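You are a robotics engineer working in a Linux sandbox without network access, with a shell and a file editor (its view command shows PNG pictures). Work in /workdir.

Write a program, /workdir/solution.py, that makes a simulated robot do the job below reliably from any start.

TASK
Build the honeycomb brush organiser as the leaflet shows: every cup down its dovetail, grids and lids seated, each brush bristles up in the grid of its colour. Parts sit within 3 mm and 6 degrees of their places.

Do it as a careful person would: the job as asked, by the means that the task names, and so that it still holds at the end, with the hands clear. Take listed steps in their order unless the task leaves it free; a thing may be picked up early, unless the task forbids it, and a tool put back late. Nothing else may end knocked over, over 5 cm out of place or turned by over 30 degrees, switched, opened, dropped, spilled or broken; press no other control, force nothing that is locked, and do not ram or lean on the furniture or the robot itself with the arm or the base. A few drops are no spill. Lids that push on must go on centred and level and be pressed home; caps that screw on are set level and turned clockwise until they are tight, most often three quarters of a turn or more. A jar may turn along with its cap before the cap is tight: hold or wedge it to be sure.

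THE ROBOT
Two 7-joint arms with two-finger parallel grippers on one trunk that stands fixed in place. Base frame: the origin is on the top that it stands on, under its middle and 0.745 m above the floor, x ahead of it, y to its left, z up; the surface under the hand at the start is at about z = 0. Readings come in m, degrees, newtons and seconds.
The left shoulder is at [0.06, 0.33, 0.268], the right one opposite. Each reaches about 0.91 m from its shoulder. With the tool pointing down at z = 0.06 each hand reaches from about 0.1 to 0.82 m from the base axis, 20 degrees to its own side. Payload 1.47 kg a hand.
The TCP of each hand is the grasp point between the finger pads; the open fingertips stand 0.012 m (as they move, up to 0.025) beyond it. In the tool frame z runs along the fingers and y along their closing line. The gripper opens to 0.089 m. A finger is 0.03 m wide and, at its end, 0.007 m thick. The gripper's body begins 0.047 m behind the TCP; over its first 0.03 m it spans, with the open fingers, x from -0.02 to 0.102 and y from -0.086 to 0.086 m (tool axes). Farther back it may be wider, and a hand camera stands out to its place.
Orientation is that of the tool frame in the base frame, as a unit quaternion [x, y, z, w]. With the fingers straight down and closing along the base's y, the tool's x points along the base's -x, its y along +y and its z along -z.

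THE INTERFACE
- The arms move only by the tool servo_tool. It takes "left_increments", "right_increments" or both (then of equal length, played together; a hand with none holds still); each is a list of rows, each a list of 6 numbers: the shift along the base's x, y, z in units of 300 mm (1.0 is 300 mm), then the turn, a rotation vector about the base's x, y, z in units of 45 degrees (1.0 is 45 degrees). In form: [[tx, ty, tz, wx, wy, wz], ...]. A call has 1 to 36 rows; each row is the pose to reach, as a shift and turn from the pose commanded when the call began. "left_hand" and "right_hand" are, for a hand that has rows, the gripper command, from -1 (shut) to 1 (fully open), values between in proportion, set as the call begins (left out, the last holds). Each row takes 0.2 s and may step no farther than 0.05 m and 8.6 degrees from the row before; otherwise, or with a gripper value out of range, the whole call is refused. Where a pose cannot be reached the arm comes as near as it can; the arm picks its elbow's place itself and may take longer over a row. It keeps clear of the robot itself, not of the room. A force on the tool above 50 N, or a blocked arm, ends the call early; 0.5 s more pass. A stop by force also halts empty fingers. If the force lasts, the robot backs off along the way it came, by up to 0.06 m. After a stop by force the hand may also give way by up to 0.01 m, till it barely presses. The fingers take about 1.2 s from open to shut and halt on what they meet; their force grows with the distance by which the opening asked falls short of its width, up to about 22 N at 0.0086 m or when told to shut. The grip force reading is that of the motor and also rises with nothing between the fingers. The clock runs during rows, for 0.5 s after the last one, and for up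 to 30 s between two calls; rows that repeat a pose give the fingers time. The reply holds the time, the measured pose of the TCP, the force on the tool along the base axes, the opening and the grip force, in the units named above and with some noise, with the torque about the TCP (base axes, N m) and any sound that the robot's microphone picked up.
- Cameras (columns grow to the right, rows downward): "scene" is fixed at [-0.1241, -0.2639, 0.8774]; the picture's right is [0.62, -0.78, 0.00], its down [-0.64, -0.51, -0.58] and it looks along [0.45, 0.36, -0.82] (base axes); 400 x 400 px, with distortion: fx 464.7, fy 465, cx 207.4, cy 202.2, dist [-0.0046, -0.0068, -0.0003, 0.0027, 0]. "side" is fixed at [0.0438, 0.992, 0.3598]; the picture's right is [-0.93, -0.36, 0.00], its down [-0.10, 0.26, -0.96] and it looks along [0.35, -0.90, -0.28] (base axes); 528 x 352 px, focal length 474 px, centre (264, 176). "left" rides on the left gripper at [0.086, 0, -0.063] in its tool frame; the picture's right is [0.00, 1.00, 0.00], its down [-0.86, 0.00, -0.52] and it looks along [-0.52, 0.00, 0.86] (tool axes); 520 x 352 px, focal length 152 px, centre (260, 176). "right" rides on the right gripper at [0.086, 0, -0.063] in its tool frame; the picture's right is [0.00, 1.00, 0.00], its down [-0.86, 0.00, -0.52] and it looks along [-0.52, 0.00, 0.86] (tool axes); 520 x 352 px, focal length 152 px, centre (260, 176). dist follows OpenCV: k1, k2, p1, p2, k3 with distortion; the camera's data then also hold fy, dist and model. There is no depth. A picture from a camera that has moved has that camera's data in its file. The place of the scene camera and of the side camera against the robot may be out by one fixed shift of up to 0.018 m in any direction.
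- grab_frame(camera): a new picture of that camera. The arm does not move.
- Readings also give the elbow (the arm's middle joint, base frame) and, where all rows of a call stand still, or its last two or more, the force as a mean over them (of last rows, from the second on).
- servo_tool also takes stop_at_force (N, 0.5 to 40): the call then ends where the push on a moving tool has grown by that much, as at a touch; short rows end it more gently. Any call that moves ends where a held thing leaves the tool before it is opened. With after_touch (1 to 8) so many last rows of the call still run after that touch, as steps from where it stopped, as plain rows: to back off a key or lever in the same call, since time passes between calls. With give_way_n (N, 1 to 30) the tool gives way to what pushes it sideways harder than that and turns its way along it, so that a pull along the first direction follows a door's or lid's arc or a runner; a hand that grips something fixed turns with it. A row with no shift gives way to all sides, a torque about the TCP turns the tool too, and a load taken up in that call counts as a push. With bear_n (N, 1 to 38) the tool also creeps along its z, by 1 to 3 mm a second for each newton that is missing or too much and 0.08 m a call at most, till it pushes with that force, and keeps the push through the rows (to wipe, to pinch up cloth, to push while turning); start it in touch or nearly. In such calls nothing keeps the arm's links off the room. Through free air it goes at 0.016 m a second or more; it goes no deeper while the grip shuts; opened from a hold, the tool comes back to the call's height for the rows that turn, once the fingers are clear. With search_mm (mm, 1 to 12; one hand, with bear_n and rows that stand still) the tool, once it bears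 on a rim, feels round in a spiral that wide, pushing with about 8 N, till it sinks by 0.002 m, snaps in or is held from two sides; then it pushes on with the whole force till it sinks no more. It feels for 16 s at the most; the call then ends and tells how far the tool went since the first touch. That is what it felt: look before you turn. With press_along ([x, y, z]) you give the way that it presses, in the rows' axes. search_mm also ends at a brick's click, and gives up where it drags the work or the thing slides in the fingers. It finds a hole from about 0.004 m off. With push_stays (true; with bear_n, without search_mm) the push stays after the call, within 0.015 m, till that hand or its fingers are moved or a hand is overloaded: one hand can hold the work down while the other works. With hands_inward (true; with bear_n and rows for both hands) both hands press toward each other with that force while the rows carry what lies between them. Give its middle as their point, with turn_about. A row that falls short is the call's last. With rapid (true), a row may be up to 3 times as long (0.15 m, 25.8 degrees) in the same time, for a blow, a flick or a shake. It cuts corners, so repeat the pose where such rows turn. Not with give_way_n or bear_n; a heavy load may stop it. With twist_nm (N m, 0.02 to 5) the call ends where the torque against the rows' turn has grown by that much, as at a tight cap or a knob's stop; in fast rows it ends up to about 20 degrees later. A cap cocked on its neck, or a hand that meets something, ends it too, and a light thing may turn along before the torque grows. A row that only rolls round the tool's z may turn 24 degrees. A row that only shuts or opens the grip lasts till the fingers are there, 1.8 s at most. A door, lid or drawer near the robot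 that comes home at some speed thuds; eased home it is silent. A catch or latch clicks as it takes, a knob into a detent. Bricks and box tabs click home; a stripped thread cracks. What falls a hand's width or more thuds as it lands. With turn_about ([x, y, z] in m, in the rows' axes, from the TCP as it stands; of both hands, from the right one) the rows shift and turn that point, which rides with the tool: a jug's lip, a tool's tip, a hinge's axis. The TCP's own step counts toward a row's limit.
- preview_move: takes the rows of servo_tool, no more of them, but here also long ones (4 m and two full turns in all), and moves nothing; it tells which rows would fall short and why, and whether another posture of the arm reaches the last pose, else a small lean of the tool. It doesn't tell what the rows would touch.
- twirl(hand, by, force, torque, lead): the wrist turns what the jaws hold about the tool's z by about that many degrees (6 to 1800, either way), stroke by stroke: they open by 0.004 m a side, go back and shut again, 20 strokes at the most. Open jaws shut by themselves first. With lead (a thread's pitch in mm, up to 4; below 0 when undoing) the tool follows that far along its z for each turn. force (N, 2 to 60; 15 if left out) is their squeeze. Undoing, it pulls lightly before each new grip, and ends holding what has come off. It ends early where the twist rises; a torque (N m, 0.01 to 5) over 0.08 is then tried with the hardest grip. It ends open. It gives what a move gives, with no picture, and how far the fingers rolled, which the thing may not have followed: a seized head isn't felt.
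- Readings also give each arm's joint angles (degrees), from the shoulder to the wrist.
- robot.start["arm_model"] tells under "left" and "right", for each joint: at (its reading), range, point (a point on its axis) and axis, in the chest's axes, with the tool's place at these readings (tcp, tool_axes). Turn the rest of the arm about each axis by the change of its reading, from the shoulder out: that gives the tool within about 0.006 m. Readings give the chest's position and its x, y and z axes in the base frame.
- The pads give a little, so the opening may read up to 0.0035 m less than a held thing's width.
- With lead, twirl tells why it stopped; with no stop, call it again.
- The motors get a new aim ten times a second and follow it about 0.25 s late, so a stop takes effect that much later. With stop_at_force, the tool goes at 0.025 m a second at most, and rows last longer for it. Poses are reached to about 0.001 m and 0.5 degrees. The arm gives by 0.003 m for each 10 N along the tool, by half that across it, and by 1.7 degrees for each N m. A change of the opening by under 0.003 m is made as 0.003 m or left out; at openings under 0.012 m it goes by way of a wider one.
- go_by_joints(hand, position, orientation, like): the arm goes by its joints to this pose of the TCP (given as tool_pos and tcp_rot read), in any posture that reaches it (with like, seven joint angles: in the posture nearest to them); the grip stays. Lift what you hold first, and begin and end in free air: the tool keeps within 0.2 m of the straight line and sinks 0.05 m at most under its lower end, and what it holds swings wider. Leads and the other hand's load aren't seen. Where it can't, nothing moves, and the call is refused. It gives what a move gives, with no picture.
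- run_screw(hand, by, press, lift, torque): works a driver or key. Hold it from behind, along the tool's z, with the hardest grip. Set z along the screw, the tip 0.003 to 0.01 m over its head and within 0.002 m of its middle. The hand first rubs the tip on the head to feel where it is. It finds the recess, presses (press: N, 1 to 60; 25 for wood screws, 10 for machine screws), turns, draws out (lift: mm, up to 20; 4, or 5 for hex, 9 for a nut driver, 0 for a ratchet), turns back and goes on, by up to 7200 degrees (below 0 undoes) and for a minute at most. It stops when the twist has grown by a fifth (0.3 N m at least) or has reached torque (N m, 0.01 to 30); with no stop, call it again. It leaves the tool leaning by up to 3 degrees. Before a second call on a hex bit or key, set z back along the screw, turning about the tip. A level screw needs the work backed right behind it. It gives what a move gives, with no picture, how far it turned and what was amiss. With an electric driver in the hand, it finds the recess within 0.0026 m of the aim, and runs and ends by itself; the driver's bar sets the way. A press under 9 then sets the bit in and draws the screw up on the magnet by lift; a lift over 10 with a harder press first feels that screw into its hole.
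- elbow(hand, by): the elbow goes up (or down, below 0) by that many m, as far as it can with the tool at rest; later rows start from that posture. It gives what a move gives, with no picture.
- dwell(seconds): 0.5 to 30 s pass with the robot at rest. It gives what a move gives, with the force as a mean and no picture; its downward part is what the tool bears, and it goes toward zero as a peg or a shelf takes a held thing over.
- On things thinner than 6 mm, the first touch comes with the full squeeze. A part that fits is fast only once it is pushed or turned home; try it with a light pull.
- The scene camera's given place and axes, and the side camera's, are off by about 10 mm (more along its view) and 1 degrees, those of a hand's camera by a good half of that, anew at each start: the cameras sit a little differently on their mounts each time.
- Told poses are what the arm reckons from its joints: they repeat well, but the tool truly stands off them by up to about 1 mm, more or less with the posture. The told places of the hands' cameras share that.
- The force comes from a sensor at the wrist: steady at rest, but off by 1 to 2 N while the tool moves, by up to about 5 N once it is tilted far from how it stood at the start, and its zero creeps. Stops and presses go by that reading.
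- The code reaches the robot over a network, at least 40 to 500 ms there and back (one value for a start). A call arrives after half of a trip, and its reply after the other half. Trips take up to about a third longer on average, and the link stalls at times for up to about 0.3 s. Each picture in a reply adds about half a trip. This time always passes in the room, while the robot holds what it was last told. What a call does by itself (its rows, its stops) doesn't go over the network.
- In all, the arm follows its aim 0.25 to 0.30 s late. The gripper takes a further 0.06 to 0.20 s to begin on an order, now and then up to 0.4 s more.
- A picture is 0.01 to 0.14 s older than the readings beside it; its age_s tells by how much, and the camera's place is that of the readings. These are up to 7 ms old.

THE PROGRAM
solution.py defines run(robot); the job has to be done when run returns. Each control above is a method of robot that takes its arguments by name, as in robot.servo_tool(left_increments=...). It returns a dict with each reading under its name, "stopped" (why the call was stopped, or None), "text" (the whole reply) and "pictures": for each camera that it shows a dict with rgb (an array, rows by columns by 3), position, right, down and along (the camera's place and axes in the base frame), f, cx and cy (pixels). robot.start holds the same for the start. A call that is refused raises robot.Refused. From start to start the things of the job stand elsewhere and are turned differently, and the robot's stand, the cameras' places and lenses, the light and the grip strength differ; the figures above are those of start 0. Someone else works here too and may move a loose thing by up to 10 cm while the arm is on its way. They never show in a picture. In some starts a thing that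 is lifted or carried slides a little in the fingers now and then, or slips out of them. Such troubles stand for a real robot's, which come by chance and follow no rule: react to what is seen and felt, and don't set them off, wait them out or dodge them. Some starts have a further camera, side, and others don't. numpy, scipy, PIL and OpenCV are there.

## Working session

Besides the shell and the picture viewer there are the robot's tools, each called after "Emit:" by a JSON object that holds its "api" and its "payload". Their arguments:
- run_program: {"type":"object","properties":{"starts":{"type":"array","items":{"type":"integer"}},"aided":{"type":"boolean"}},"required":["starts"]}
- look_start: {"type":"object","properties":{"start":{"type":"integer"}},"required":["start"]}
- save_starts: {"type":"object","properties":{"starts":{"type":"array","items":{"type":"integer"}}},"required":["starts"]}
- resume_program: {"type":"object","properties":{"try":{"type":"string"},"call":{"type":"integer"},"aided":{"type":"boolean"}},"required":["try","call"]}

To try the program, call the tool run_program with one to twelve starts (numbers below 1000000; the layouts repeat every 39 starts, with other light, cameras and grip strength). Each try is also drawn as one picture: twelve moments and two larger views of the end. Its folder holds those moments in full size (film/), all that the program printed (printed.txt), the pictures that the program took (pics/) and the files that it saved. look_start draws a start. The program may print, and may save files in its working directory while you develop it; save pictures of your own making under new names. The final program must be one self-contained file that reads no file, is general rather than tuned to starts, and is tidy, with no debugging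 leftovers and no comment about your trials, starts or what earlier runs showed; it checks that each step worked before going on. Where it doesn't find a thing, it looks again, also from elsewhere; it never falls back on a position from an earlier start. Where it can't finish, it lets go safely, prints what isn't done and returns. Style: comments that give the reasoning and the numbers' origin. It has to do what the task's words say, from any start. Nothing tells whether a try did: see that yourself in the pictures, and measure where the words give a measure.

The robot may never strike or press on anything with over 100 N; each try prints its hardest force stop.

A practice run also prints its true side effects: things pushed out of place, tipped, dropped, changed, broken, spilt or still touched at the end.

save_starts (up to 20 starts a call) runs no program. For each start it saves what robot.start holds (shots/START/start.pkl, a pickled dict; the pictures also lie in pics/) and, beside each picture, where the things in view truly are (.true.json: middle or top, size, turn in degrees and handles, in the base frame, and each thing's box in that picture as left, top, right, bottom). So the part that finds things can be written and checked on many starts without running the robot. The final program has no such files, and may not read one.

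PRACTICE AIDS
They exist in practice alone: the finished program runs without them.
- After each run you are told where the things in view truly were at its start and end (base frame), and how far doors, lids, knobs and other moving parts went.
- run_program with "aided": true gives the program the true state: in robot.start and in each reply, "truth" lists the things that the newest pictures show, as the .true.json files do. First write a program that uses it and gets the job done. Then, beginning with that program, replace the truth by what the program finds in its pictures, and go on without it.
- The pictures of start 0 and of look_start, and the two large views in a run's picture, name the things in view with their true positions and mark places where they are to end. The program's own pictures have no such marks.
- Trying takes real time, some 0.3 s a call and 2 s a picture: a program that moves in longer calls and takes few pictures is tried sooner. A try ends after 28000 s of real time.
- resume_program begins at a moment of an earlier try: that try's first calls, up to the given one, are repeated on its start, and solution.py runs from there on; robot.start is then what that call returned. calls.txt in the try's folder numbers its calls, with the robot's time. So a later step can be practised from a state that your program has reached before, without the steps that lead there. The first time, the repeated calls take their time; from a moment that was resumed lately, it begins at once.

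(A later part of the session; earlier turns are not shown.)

```bash
cd /workdir && ls && wc -l src/*.py && cat build.sh && cat tools/brief.sh && cat src/a_geometry.py src/b_shapes.py
```

```text
__pycache__
build.sh
pics
py
runs
shots
solution.py
src
start0
tools
v
   101 src/a_geometry.py
   311 src/b_shapes.py
   257 src/c_vision.py
   158 src/d_arm.py
   222 src/e_finding.py
   143 src/f_world.py
   328 src/g_planner.py
   521 src/h_job.py
  2041 total
#!/bin/bash
# build.sh [final]
cd /workdir
if [ "$1" = final ]; then cat src/*.py | grep -v '#DEV$' > solution.py; else cat src/*.py tools/rec.py > solution.py; fi
python -m py_compile solution.py && wc -l solution.py
#!/bin/bash
# brief.sh dir : one line per part + setbacks
grep -E "Setback|PICK|search|put down|SOUND|STOP|slid|missing|slipped|entry [0-9]|Not done|ABORT|calls |seated\?" $1/printed.txt | sed -E 's/world stand.*missing/world missing/; s/ grasp \([^y]*/ g(/; s/ to \(.*//' | cut -c1-${2:-120}
import copy
import itertools

import cv2
import numpy as np
from scipy import ndimage, optimize, spatial
from scipy.sparse import csgraph
from scipy.spatial.transform import Rotation

# ----------------------------------------------------------------------------
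# Poses: 4 x 4 matrices, lengths in metres, angles in degrees.
# ----------------------------------------------------------------------------
UP = np.array([0.0, 0.0, 1.0])


def wrap(angle, period=360.0):
    return (angle + period / 2) % period - period / 2


def unit(vector):
    return np.asarray(vector, float) / max(np.linalg.norm(vector), 1e-12)


def heading(angle):
    return np.array([np.cos(np.radians(angle)), np.sin(np.radians(angle)), 0.0])


def bearing(vector):
    return np.degrees(np.arctan2(vector[1], vector[0]))


def angle_between(a, b):
    return np.degrees(np.arccos(np.clip(unit(a) @ unit(b), -1, 1)))


def rotation(rotvec):
    return cv2.Rodrigues(np.radians(np.asarray(rotvec, float)))[0]


def rotvec_of(matrix):
    return Rotation.from_matrix(matrix[:3, :3]).as_rotvec(degrees=True)


def pose(place=(0, 0, 0), turn=None):
    matrix = np.eye(4)
    matrix[:3, 3] = place
    if turn is not None:
        matrix[:3, :3] = turn
    return matrix


def shift(x=0.0, y=0.0, z=0.0):
    return pose((x, y, z))


def spin(x=0.0, y=0.0, z=0.0):
    return pose(turn=rotation((x, y, z)))


def nudge(six):
    """A small motion: three shifts in millimetres, then a rotation vector."""
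    return pose(np.asarray(six[:3]) / 1000, rotation(six[3:6]))


def lifted(matrix, height):
    return shift(z=height) @ matrix


def inverse(matrix):
    return np.linalg.inv(matrix)


def apply(matrix, points):
    return np.asarray(points) @ matrix[:3, :3].T + matrix[:3, 3]


def gap_between(a, b):
    """Distance and angle from one pose to another."""
    cosine = (np.trace(a[:3, :3].T @ b[:3, :3]) - 1) / 2
    return np.linalg.norm(a[:3, 3] - b[:3, 3]), np.degrees(np.arccos(np.clip(cosine, -1, 1)))


def turn_onto(a, b):
    """The shortest rotation that takes direction a to direction b."""
    axis = np.cross(a, b)
    if np.linalg.norm(axis) < 1e-9:
        axis = np.cross(a, [0.6, 0.8, 0.0] if abs(unit(a)[2]) > 0.5 else UP)
    return rotation(unit(axis) * angle_between(a, b))


def tilt_of(matrix):
    return angle_between(matrix[:3, 2], UP)


def yaw_of(matrix):
    """The heading of a thing's x axis once the thing is stood upright."""
    return bearing(turn_onto(matrix[:3, 2], UP) @ matrix[:3, 0])


def upright(place, yaw):
    return pose(place, rotation((0, 0, yaw)))


# ----------------------------------------------------------------------------
# Shapes. The sizes are the kit's, measured on its parts. Every part has its
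# origin in the middle of its foot and z upward; a cup has its rail on +x.
# ----------------------------------------------------------------------------
FLAT = 0.0255           # half the width across flats of cup, lid, grid and hub
MOUTH = 0.023           # the same inside a cup
CUP_HEIGHT = {"tall": 0.092, "medium": 0.070, "low": 0.048}
CUP_FLOOR = 0.003
PLATE_TOP, HUB_TOP = 0.012, 0.072
SEAT_RADIUS = 0.0529    # hub axis to cup axis, in the middle of the dovetail's 1.3 mm of play
PLUG, LID_TOP, KNOB_TOP = 0.009, 0.012, 0.027
KNOB_RADIUS = {"lid": 0.0075, "black grid": 0.006, "purple grid": 0.006}
HOLE_RING, HOLE_RADIUS = 0.0131, 0.0063
HOLE_ANGLES = (30, 150, 270)
BRUSH_LENGTH = 0.160
BRUSH_RADII = {"black brush": (0.0043, 0.0055), "purple brush": (0.005, 0.008)}  # handle, head
BOARD_TOP, RACK_TOP = 0.008, 0.050
COLOUR = {"tall": "pink", "medium": "tan", "low": "green", "lid": "white", "black grid": "dark grey",
          "purple grid": "purple", "black brush": "black", "purple brush": "purple"}
CUPS, COVERS, BRUSHES = tuple(CUP_HEIGHT), tuple(KNOB_RADIUS), tuple(BRUSH_RADII)


def polygon(radius, corners, first=0.0):
    return np.array([heading(first + 360 * k / corners)[:2] for k in range(corners)]) * radius


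def hexagon(flat):
    return polygon(flat / np.cos(np.pi / 6), 6, 30)


def rectangle(x0, x1, y0, y1):
    return np.array([(x0, y0), (x1, y0), (x1, y1), (x0, y1)])


def turned(outline, angle):
    return np.asarray(outline) @ rotation((0, 0, angle))[:2, :2].T


def sides(outline):
    return zip(outline, np.roll(outline, -1, axis=0))


class Shape:
    """A thing as the program knows it.

    marks:  points on its edges, each with the edge's direction and a weight
    rods:   cones about z, whose outline depends on where they are seen from
    solids: convex bodies, as planes, that hide what lies behind them
    skin:   points on its surface that the hand has to keep clear of
    paint:  for each of its colours, points that show that colour from all round
    """

    def __init__(self):
        self.marks, self.rods, self.solids, self.skin, self.paint = [], [], [], [], {}

    def line(self, a, b, count, weight=1.0):
        a, b = np.array(a, float), np.array(b, float)
        for share in (np.arange(count) + 0.75) / (count + 0.5):
            self.marks.append([*(a + (b - a) * share), *unit(b - a), weight])

    def ring(self, outline, z, count, weight=1.0):
        for a, b in sides(outline):
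            self.line([*a, z], [*b, z], count, weight)

    def circle(self, radius, z, count, weight=1.0, middle=(0, 0, 0)):
        for angle in np.arange(count) * 360 / count:
            self.marks.append([*(heading(angle) * radius + middle + UP * z), *heading(angle + 90), weight])

    def posts(self, outline, z0, z1, count, weight=1.0):
        for corner in outline:
            self.line([*corner, z0], [*corner, z1], count, weight)

    def solid(self, outline, z0, z1):
        planes = [[0, 0, 1, -z1], [0, 0, -1, z0]]
        for a, b in sides(np.asarray(outline, float)):
            normal = unit([b[1] - a[1], a[0] - b[0]])
            normal *= np.sign(normal @ (a - np.mean(outline, axis=0)))
            planes.append([*normal, 0, -normal @ a])
        self.solids.append(planes)

    def wall(self, outline, z0, z1, step=0.004):
        for a, b in sides(np.asarray(outline, float)):
            for point in np.linspace(a, b, int(np.linalg.norm(b - a) / step) + 1, endpoint=False):
                self.skin += [[*point, z] for z in np.linspace(z0, z1, int((z1 - z0) / step) + 2)]

    def done(self):
        most = max((len(planes) for planes in self.solids), default=1)
        self.solids = np.array([p + p[:1] * (most - len(p)) for p in self.solids], np.float32).reshape(-1, most, 4)
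        self.solids[..., 3] += 1e-4     # shrunk a hair, so that no edge is hidden by its own body
        self.marks = np.array(self.marks, float).reshape(-1, 7)
        self.skin = np.array(self.skin, float).reshape(-1, 3)
        cloud = np.vstack([self.skin, self.marks[:, :3]])
        self.middle = (cloud.min(axis=0) + cloud.max(axis=0)) / 2
        self.reach = np.linalg.norm(cloud - self.middle, axis=1).max()
        return self

    def edges(self, eye):
        """The marks, with those of the rods' outlines as seen from eye."""
        found = [self.marks]
        for r0, z0, r1, z1, count, weight in self.rods:
            share = ((np.arange(count) + 0.75) / (count + 0.5))[:, None]
            slope = (r1 - r0) / (z1 - z0)
            cosine = (r0 + slope * (eye[2] - z0)) / max(np.hypot(*eye[:2]), 1e-6)
            for side in (1, -1) if abs(cosine) < 0.95 else ():
                out = heading(bearing(eye) + side * np.degrees(np.arccos(cosine)))
                a, b = out * r0 + UP * z0, out * r1 + UP * z1
                found.append(np.hstack([a + (b - a) * share, np.tile([*unit(b - a), weight], (count, 1))]))
        return np.vstack(found)

    def hides(self, eye, points):
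        """Which lines of sight from eye to the points pass through the body."""
        planes = self.solids.transpose(1, 0, 2)
        start = (planes[..., :3] @ eye.astype(np.float32) + planes[..., 3])[..., None]
        end = planes[..., :3] @ points.T.astype(np.float32) + planes[..., 3:]
        with np.errstate(all="ignore"):
            crossing = start / (start - end)
        enters = np.where(start > 0, np.where(end > 0, 2, crossing), 0).max(axis=0)
        leaves = np.where((start <= 0) & (end > 0), crossing, 1).min(axis=0)
        return (enters < leaves).any(axis=0)


class Compound:
    """Shapes, each with its pose, that are fitted as one."""

    def __init__(self, parts):
        self.parts, self.middle, self.reach = parts, np.zeros(3), 0.2

    def edges(self, eye):
        found = [(shape.edges(apply(inverse(place), eye)), place) for shape, place in self.parts]
        return np.vstack([np.hstack([apply(place, marks[:, :3]), marks[:, 3:6] @ place[:3, :3].T, marks[:, 6:]])
                          for marks, place in found])

    def hides(self, eye, points):
        return np.any([shape.hides(apply(inverse(place), eye), apply(inverse(place), points))
                       for shape, place in self.parts], axis=0)


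def stand_shape():
    """A round plate and a hollow hub, whose corner posts form six dovetail slots."""
    shape = Shape()
    bore, back, mouth, root = 0.0163, 0.0199, 0.0062, 0.0101
    corner = FLAT * np.tan(np.pi / 6)
    slot = np.array([(FLAT, -corner), (FLAT, -mouth), (back, -root), (back, root), (FLAT, mouth), (FLAT, corner)])
    shape.ring(hexagon(bore), HUB_TOP, 5)
    shape.ring(hexagon(bore), PLATE_TOP, 2, 0.3)
    shape.circle(0.09, PLATE_TOP - 0.001, 48, 0.3)
    shape.solid(polygon(0.088, 6), 0, PLATE_TOP - 0.002)
    for angle in range(0, 360, 60):
        face = turned(slot, angle)
        for a, b, count in zip(face, face[1:], (2, 1, 4, 1, 2)):
            shape.line([*a, HUB_TOP], [*b, HUB_TOP], count, 1.0 if count != 2 else 0.6)
        shape.posts(face[[1, 4]], PLATE_TOP, HUB_TOP, 4, 0.6)
        shape.solid(turned(rectangle(bore, back, -0.0113, 0.0113), angle), PLATE_TOP, HUB_TOP)
        shape.solid(np.vstack([face[3:], turned(slot[1:3], angle + 60)]), PLATE_TOP, HUB_TOP)
    shape.wall(hexagon(FLAT), PLATE_TOP, HUB_TOP)
    shape.wall(hexagon(bore), HUB_TOP - 0.001, HUB_TOP)
    for radius in (0.09, 0.075, 0.06, 0.045):
        shape.wall(polygon(radius, 24), PLATE_TOP - 0.001, PLATE_TOP, 0.01)
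    return shape.done()


RAIL = np.array([(FLAT, -0.0044), (0.0317, -0.0078), (0.0317, 0.0078), (FLAT, 0.0044)])
RAIL_TOP = 0.042


def add_rail(shape):
    for a, b, count in zip(RAIL, RAIL[1:], (1, 4, 1)):
        shape.line([*a, RAIL_TOP], [*b, RAIL_TOP], count)
    shape.posts(RAIL[1:3], 0.002, RAIL_TOP, 7)
    shape.solid(RAIL, 0.002, RAIL_TOP)
    shape.wall(RAIL, 0.0, RAIL_TOP)
    return shape


def cup_shape(kind):
    """A cup's body, alike from all six sides. A 1.5 mm chamfer runs round its foot."""
    shape, height = Shape(), CUP_HEIGHT[kind]
    shape.ring(hexagon(FLAT), height, 5)
    shape.ring(hexagon(MOUTH), height, 5)
    shape.ring(hexagon(FLAT), 0.0015, 4, 0.6)
    shape.ring(hexagon(MOUTH), CUP_FLOOR, 3, 0.5)
    shape.posts(hexagon(FLAT), 0.0015, height, int(height / 0.009))
    for angle in range(0, 360, 60):
        # The walls overlap at the corners, so that no line of sight slips through a seam.
        wall = [(MOUTH, -0.0161), (FLAT, -0.0147), (FLAT, 0.0147), (MOUTH, 0.0161)]
        shape.solid(turned(wall, angle), 0.0015, height)
    shape.solid(hexagon(MOUTH + 0.001), 0, CUP_FLOOR)
    shape.wall(hexagon(FLAT), 0, height)
    for flat in (0.021, 0.014, 0.007):      # no finger is to go into it
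        shape.wall(hexagon(flat), height - 0.001, height)
    shape.paint[COLOUR[kind]] = np.array([(*point, z) for point in polygon(0.014, 3) for z in (0.012, height - 0.008)])
    return shape


def cover_shape(kind):
    """A lid or a grid: a plug, a plate and a round knob; a grid has three holes as well."""
    shape, knob = Shape(), KNOB_RADIUS[kind]
    shape.ring(hexagon(FLAT - 0.0002), LID_TOP, 6)
    shape.ring(hexagon(FLAT - 0.0002), PLUG, 2, 0.3)
    shape.ring(hexagon(0.021), 0, 3, 0.4)
    shape.circle(knob - 0.0003, KNOB_TOP - 0.0003, 12, 0.7)
    shape.circle(knob, LID_TOP, 10, 0.7)
    shape.rods.append((knob, LID_TOP, knob, KNOB_TOP, 3, 0.7))
    for angle in HOLE_ANGLES if kind != "lid" else ():
        shape.circle(HOLE_RADIUS, LID_TOP, 10, 0.8, heading(angle) * HOLE_RING)
    shape.solid(hexagon(FLAT - 0.0002), PLUG, LID_TOP)
    shape.solid(hexagon(0.021), 0, PLUG)
    shape.solid(polygon(knob - 0.0004, 8), LID_TOP, KNOB_TOP - 0.0003)
    shape.wall(hexagon(FLAT), PLUG, LID_TOP)
    shape.wall(hexagon(0.015), LID_TOP - 0.001, LID_TOP)
    shape.wall(hexagon(0.022), 0, 0.001)
    shape.wall(polygon(knob, 10), LID_TOP, KNOB_TOP)
    shape.paint["warm"] = np.array([(0, 0, 0.018), (0, 0, 0.022)])
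    shape.paint[COLOUR[kind]] = np.array([(*point, LID_TOP) for point in polygon(0.0195, 6)])
    return shape.done()


FERRULE = (0.112, 0.136)


def brush_shape(kind):
    """A handle with a tapered end, a copper ferrule and an egg-shaped head."""
    shape, (handle, head) = Shape(), BRUSH_RADII[kind]
    profile = [(0.6 * handle, 0.002), (handle, 0.02), (handle, FERRULE[0]), (handle, FERRULE[1]),
               (head, 0.146), (0.9 * head, 0.153)]
    for ((r0, z0), (r1, z1)), count in zip(zip(profile, profile[1:]), (3, 12, 4, 2, 1)):
        shape.rods.append((r0, z0, r1, z1, count, 1.0))
        shape.solid(polygon(min(r0, r1) * 0.98, 6), z0, z1)
        shape.wall(polygon(max(r0, r1), 8), z0, z1, 0.005)
    for z in FERRULE:
        shape.circle(handle, z, 10, 0.7)
    shape.wall(polygon(0.6 * head, 6), BRUSH_LENGTH - 0.001, BRUSH_LENGTH)
    shape.paint["copper"] = np.outer((0.119, 0.124, 0.129), UP)
    shape.paint[COLOUR[kind]] = np.outer((0.07, 0.08, 0.09, 0.1), UP)
    return shape.done()


def leaflet_shape():
    """An A3 board, printed with two rows of four panels. It faces -x."""
    shape, half, height = Shape(), 0.213, 0.305
    for y in (-half, -0.104, 0, 0.104, half):
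        shape.line((0, y, 0), (0, y, 0.27), 14)
    for z in (0, 0.14, height):
        shape.line((0, -half, z), (0, half, z), 24)
    for angle in range(0, 360, 15):     # the disc of the view from above
        out, along = heading(angle), heading(angle + 90)
        shape.marks.append([0, 0.046 * out[0] - 0.155, 0.046 * out[1] + 0.064, 0, *along[:2], 1])
    shape.solid(rectangle(0, 0.02, -half, half), 0, height)
    shape.skin = [(0, y, z) for y in np.linspace(-half, half, 72) for z in np.linspace(0, height, 52)]
    return shape.done()


def prism_shape(outline, z0, z1, step=0.01):
    """A plain obstacle."""
    shape = Shape()
    shape.solid(outline, z0, z1)
    middle = np.mean(outline, axis=0)
    shape.wall(outline, z0, z1, step)
    for share in (0.7, 0.4, 0.1):
        shape.wall(middle + (outline - middle) * share, z1 - 0.001, z1, step)
    return shape.done()


SHAPES = {"stand": stand_shape(), "leaflet": leaflet_shape()}
SHAPES.update({kind: add_rail(cup_shape(kind)).done() for kind in CUPS})
SHAPES.update({kind: cover_shape(kind) for kind in COVERS})
SHAPES.update({kind: brush_shape(kind) for kind in BRUSHES})
PLAIN_CUPS = {kind: cup_shape(kind).done() for kind in CUPS}
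RAIL_ALONE = add_rail(Shape()).done()


# ----------------------------------------------------------------------------
# The gripper, in the tool frame.
# ----------------------------------------------------------------------------
FULL_OPENING = 0.089
MOUNT = pose((0.086, 0, -0.063), spin(y=-31.2)[:3, :3] @ spin(z=90)[:3, :3])    # the hand camera as told


def fingertip(gap):
    """How far the tips stand beyond the TCP: they swing on 55 mm links, from 12 mm (open) to 25 mm."""
    return np.sqrt(0.055 ** 2 - (gap / 2 - 0.009) ** 2) - 0.030


def hand_boxes(gap):
    """The hand as boxes, each [low corner, high corner]. The first four are the fingers."""
    tip, y = fingertip(gap), gap / 2
    one_side = [[(-0.015, y, tip - 0.05), (0.015, y + 0.007, tip)],                      # pad
                [(-0.009, y + 0.007, tip - 0.05), (0.009, y + 0.013, tip - 0.009)],      # its backing
                [(-0.015, y + 0.002, -0.06), (0.015, y + 0.021, tip - 0.046)],           # inner link
                [(-0.009, y + 0.013, -0.06), (0.009, y + 0.034, tip - 0.040)],           # outer link
                [(-0.009, y + 0.030, -0.10), (0.009, y + 0.050, tip - 0.054)]]
    boxes = []
    for low, high in one_side:
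        boxes += [[low, high], [(low[0], -high[1], low[2]), (high[0], -low[1], high[2])]]
    boxes += [[(-0.021, -0.05, -0.08), (0.021, 0.05, -0.047)],      # body, widening toward the wrist
              [(-0.038, -0.05, -0.25), (0.038, 0.05, -0.075)],
              [(-0.060, -0.025, -0.13), (-0.030, 0.025, -0.075)],   # box on its back
              [(0.030, -0.008, -0.125), (0.095, 0.008, -0.065)],    # camera bracket
              [(0.068, -0.020, -0.090), (0.112, 0.020, -0.045)]]    # camera
    return np.array(boxes)


def hand_shape(gap):
    """What the hand hides from its own camera, with 1 mm to spare."""
    shape = Shape()
    for low, high in hand_boxes(gap)[:12] + np.array([-0.001, 0.001])[:, None]:
        shape.solid(rectangle(low[0], high[0], low[1], high[1]), low[2], high[2])
        shape.skin += [low, high]
    return shape.done()
```

```bash
cd /workdir && cat src/c_vision.py
```

```text
# ----------------------------------------------------------------------------
# Vision: a thing is found by laying its shape over the edges in the pictures.
# ----------------------------------------------------------------------------
# Colours against the table's white, in logarithms so that shade changes only the last trait:
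# the range of hue (0 is red, 90 blue), of its strength, and of lightness.
ANY = (-180, 180)
PALETTE = {"pink": ((-35, 18), (0.13, 2), ANY), "tan": ((-75, -45), (0.1, 0.42), ANY),
           "green": ((-168, -95), (0.08, 2), ANY), "purple": ((15, 80), (0.18, 2), ANY),
           "copper": ((-66, -35), (0.3, 2), ANY), "warm": ((-75, -25), (0.12, 2), ANY),
           "white": (ANY, (0, 0.1), (-0.85, 2)), "dark grey": (ANY, (0, 0.2), (-4, -0.35)),
           "black": (ANY, (0, 0.35), (-4, -0.8))}


class View:
    """One picture of a hand camera."""

    def __init__(self, picture, arm):
        axes = np.array([picture["right"], picture["down"], picture["along"]]).T
        self.told = pose(picture["position"], Rotation.from_matrix(axes).as_matrix())
        self.tool = self.told @ inverse(MOUNT)
        self.arm, self.hand = arm, hand_shape(arm.gap)
        self.rgb = np.ascontiguousarray(picture["rgb"], np.uint8)
        self.focal = float(picture["f"])
        self.centre = np.array([picture["cx"], picture["cy"]]) - 0.5   # pixel middles lie on whole numbers
        self.size = np.array(self.rgb.shape[1::-1])
        self.fields = {}

    @property
    def camera(self):
        return self.told @ self.arm.camera_error

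    @property
    def tones(self):
        """The picture, smoothed against grain; the root makes edges in shade count like those in light."""
        return self.cached("tones", lambda: cv2.GaussianBlur(16 * np.sqrt(self.rgb + np.float32(8)), (0, 0), 0.6))

    def cached(self, key, make):
        if key not in self.fields:
            self.fields[key] = make()
        return self.fields[key]

    def pixels(self, points):
        """Where points, given in the camera's frame, lie in the picture."""
        return points[..., :2] / np.maximum(points[..., 2:], 1e-3) * self.focal + self.centre

    def shows(self, points, others=()):
        """Which points of the room are in the picture, hidden neither by the hand nor by others."""
        camera = self.camera
        local = apply(inverse(camera), points)
        spots = self.pixels(local)
        clear = (local[:, 2] > 0.02) & np.all((spots > 3) & (spots < self.size - 4), axis=1)
        for shape, place in [(self.hand, self.tool), *others]:
            if not clear.any():
                break
            back = inverse(place)
            eye, ends = apply(back, camera[:3, 3]), apply(back, points[clear])
            rays = ends - eye
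            share = np.clip(rays @ (shape.middle - eye) / (rays * rays).sum(axis=1), 0, 1)
            if np.linalg.norm(eye + rays * share[:, None] - shape.middle, axis=1).min() < shape.reach:
                clear[clear] = ~shape.hides(eye, ends)
        return clear

    def visible_edges(self, shape, place, others=()):
        marks = shape.edges(apply(inverse(place), self.camera[:3, 3]))
        return marks[self.shows(apply(place, marks[:, :3]), [(shape, place), *others])]

    def match(self, marks, to_camera, span):
        """Look across each mark, span pixels either way, for the picture's edge.

        Gives the edge's offset, how clear it is (0 to 1), the mark's weight, and how the
        offset changes with the twelve numbers of to_camera.
        """
        points = apply(to_camera, marks[:, :3])
        spots = self.pixels(points)
        along = self.pixels(points + marks[:, 3:6] @ to_camera[:3, :3].T * 1e-3) - spots
        scale = np.linalg.norm(along, axis=1) + 1e-9
        along /= scale[:, None]
        across = along[:, ::-1] * (1, -1)
        steps = np.arange(-span - 1, span + 1.01, 0.5)
        line = spots[:, None] + across[:, None] * steps[:, None]
        profile = sum(cv2.remap(self.tones, (line + k * along[:, None]).astype(np.float32), None, cv2.INTER_CUBIC,
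                                borderMode=cv2.BORDER_REPLICATE) for k in (-1, 0, 1)) / 3
        slope = np.linalg.norm(profile[:, 2:] - profile[:, :-2], axis=2)
        before, here, after = slope[:, :-2], slope[:, 1:-1], slope[:, 2:]
        offsets = steps[2:-2] + 0.25 * (after - before) / np.maximum(2 * here - before - after, 1e-6)
        # Grain alone gives slopes of about 2 a pixel; an edge counts half at 6.
        clarity = ((here >= before) & (here > after)) * here ** 2 / (here ** 2 + 6.0 ** 2)
        best = np.arange(len(marks)), (clarity * np.exp(-2 * (steps[2:-2] / span) ** 2)).argmax(axis=1)
        depth = np.maximum(points[:, 2:], 1e-3)
        rate = np.hstack([across, -(across * points[:, :2]).sum(axis=1, keepdims=True) / depth]) * self.focal / depth
        rate = rate[:, :, None] * np.hstack([marks[:, :3], np.ones((len(marks), 1))])[:, None]
        # Marks are about 4 mm apart: those that crowd closer than 3 pixels share their weight.
        weight = marks[:, 6] * np.minimum(1, scale * 4 / 3)
        return np.where(clarity[best] > 0, offsets[best], 0), clarity[best], weight, rate.reshape(-1, 12)

    def edge_field(self, blur):
        """Edge directions, as doubled angles so that dark to light equals light to dark, spread by blur."""
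        def make():
            dx, dy = (cv2.Sobel(self.tones, cv2.CV_32F, *order, scale=1 / 8) for order in ((1, 0), (0, 1)))
            power = (dx * dx + dy * dy).sum(axis=2) + 6.0 ** 2
            field = np.dstack([(dy * dy - dx * dx).sum(axis=2) / power, -2 * (dx * dy).sum(axis=2) / power])
            field = cv2.GaussianBlur(field * self.open_part()[..., None], (0, 0), blur)
            return np.dstack([field, self.open_part()])
        return self.cached(("edges", blur), make)

    def open_part(self):
        """1 where the picture shows the room and 0 where it shows the hand."""
        def make():
            spots = np.dstack(np.meshgrid(np.arange(1.5, self.size[0], 4), np.arange(1.5, self.size[1], 4)))
            rays = np.dstack([(spots - self.centre) / self.focal, np.ones(spots.shape[:2])]).reshape(-1, 3)
            lens = MOUNT @ self.arm.camera_error
            hidden = self.hand.hides(lens[:3, 3], apply(lens, rays)).reshape(spots.shape[:2])
            hidden = ndimage.binary_dilation(hidden)
            return cv2.resize(np.float32(~hidden), tuple(self.size), interpolation=cv2.INTER_NEAREST)
        return self.cached("open", make)

    def painted(self, colour):
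        """1 where the picture has a colour of the palette, -1 where it has not, 0 on the hand."""
        def classify():
            pixels = self.rgb[self.open_part() > 0][::7].astype(np.float32) + 1
            grey = pixels[pixels.max(axis=1) < 1.3 * pixels.min(axis=1)]
            grey = grey if len(grey) > 100 else pixels
            level = grey.sum(axis=1)
            white = np.median(grey[level >= np.percentile(level, 60)], axis=0)     # the table
            red, green, blue = cv2.split(np.log(cv2.GaussianBlur(self.rgb / white, (0, 0), 0.7) + 0.03))
            traits = (np.degrees(np.arctan2(blue - green, red - green)), np.hypot(blue - green, red - green),
                      (red + green + blue) / 3)
            inside = {name: np.all([(low <= trait) & (trait <= high) for trait, (low, high) in zip(traits, bounds)],
                                   axis=0) for name, bounds in PALETTE.items()}
            return {name: np.int8((2 * mask - 1) * self.open_part()) for name, mask in inside.items()}
        return self.cached("palette", classify)[colour]

    def colour_votes(self, points, colour):
        """The same at points of the room, with 0 for those outside the picture."""
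        spots = np.round(self.pixels(apply(inverse(self.camera), points))).astype(int)
        within = np.all((spots >= 0) & (spots < self.size), axis=-1)
        return self.painted(colour)[spots[..., 1] * within, spots[..., 0] * within] * within

    def nearness(self, points):
        """How much this view counts at the points: less and less beyond 0.2 m."""
        return np.float32(np.minimum(1, 0.2 / np.linalg.norm(points - self.camera[:3, 3], axis=-1)) ** 3)


class Fit:
    """How a shape lies over the pictures: its pose, the share of its visible edges that the
    pictures bear out, and how much of it was visible (in marks)."""

    def __init__(self, place, support, seen):
        self.pose, self.support, self.seen = place, support, seen


def adjust(terms, slack, spans):
    """Least squares on the distances from marks to the pictures' edges.

    terms: (view, marks, function from the unknowns to the marks' frame in the camera's)
    slack: how far each unknown is expected to lie from 0
    spans: how many pixels far to look for edges, round by round
    """
    unknowns, steps = np.zeros(len(slack)), np.eye(len(slack)) * 0.01
    prior = np.diag(0.5 / np.square(slack))     # edges are good to about 0.7 pixels, as neighbours err alike
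    terms = [term for term in terms if len(term[1])]
    for span in spans if terms else ():
        rows = []
        for view, marks, frame in terms:
            now = frame(unknowns)
            offset, clarity, weight, rate = view.match(marks, now, span)
            change = np.array([(frame(unknowns + step) - now)[:3].ravel() for step in steps]).T / 0.01
            rows.append(np.column_stack([offset, clarity * weight, rate @ change]))
        rows = np.vstack(rows)
        offset, weight, jacobian, move = rows[:, 0], rows[:, 1], rows[:, 2:], np.zeros(len(slack))
        for _ in range(4):
            robust = weight / (1 + ((offset - jacobian @ move) / (0.25 * span)) ** 2)
            move = np.linalg.solve(jacobian.T @ (jacobian * robust[:, None]) + prior,
                                   jacobian.T @ (robust * offset) - prior @ unknowns)
        unknowns = unknowns + move
    return unknowns


def judge(shape, place, views, others=(), edges=None):
    borne = seen = 0.0
    for view in views:
        marks = view.visible_edges(shape, place, others) if edges is None else edges(view)
        if len(marks):
            offset, clarity, weight, _ = view.match(marks, inverse(view.camera) @ place, 2)
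            borne += (weight * clarity * np.exp(-(offset / 0.8) ** 2)).sum()
            seen += weight.sum()
    return Fit(place, borne / max(seen, 1e-6), seen)


# Slack in millimetres and degrees along and about a thing's own axes.
FREE = (8, 8, 8, 10, 10, 10)
ON_TABLE = (8, 8, 0.01, 0.01, 0.01, 8)
WIDE, NARROW = (5, 4, 3, 2, 2, 1.5), (3, 2, 1.5, 1.5)


def refine(shape, place, views, others=(), slack=FREE, spans=WIDE, pivot=None):
    """Settle a rough pose onto the pictures' edges. The slack counts from pivot, a pose in the shape's frame."""
    pivot = shift(*shape.middle) if pivot is None else pivot
    start, back = place @ pivot, inverse(pivot)
    terms = [(view, view.visible_edges(shape, place, others),
              lambda x, first=inverse(view.camera) @ start: first @ nudge(x) @ back) for view in views]
    return judge(shape, start @ nudge(adjust(terms, slack, spans)) @ back, views, others)


def sweep(view, marks, places, blur):
    """Lay marks, already turned, at many places of the room: the same marks at all, or its own at each.

    Gives for each place the agreement with the picture's edges and the weight of the marks in sight.
    """
    back, marks = np.float32(inverse(view.camera)), np.float32(marks)
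    points, along = (marks[..., k:k + 3] @ back[:3, :3].T for k in (0, 3))
    origins = apply(back, np.float32(places))
    x, y, z = (origins[:, k, None] + points[..., k] for k in range(3))
    z = np.maximum(z, 1e-3)
    x, y = x / z, y / z
    dx, dy = along[..., 0] - x * along[..., 2], along[..., 1] - y * along[..., 2]
    centre = np.float32(view.centre)
    found = cv2.remap(view.edge_field(blur), x * view.focal + centre[0], y * view.focal + centre[1], cv2.INTER_LINEAR)
    agreement = (found[..., 0] * (dx * dx - dy * dy) + found[..., 1] * 2 * dx * dy) / (dx * dx + dy * dy + 1e-6)
    return (agreement * marks[..., 6]).sum(axis=1), (found[..., 2] * marks[..., 6]).sum(axis=1)


def search(marks_for, turns, places, views, blur=1.5):
    """Try every turn at every place; give each place's best score and the turn that has it.

    marks_for(view, turn) gives the marks to try, about the point that is to lie at the place.
    Views count the more the nearer they are and the more of the marks they show.
    """
    scores = np.zeros((len(turns), len(places)), np.float32)
    nearness = [view.nearness(places) for view in views]
    for row, turn in zip(scores, turns):
        total = np.full(len(places), 2.0, np.float32)     # keeps a few stray marks from scoring high
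        for view, near in zip(views, nearness):
            marks = marks_for(view, turn)
            if len(marks) and near.max() > 0.05:
                marks = np.hstack([marks[:, :3] @ turn.T, marks[:, 3:6] @ turn.T, marks[:, 6:]])
                agreement, weight = sweep(view, marks, places, blur)
                row += agreement * near
                total += weight * near
        row /= total
    return scores.max(axis=0), scores.argmax(axis=0)


def lattice(low, high, step):
    axes = [np.linspace(a, b, int(round((b - a) / step)) + 1) for a, b in zip(low, high)]
    return np.array(np.meshgrid(*axes)).reshape(3, -1).T


def peaks(scores, places, apart, most):
    """Indices of the best places that lie at least apart from each other."""
    scores, found = scores.copy(), []
    while len(found) < most and scores.max(initial=0) > 0:
        found.append(scores.argmax())
        scores[np.linalg.norm(places - places[found[-1]], axis=1) < apart] = 0
    return found
```

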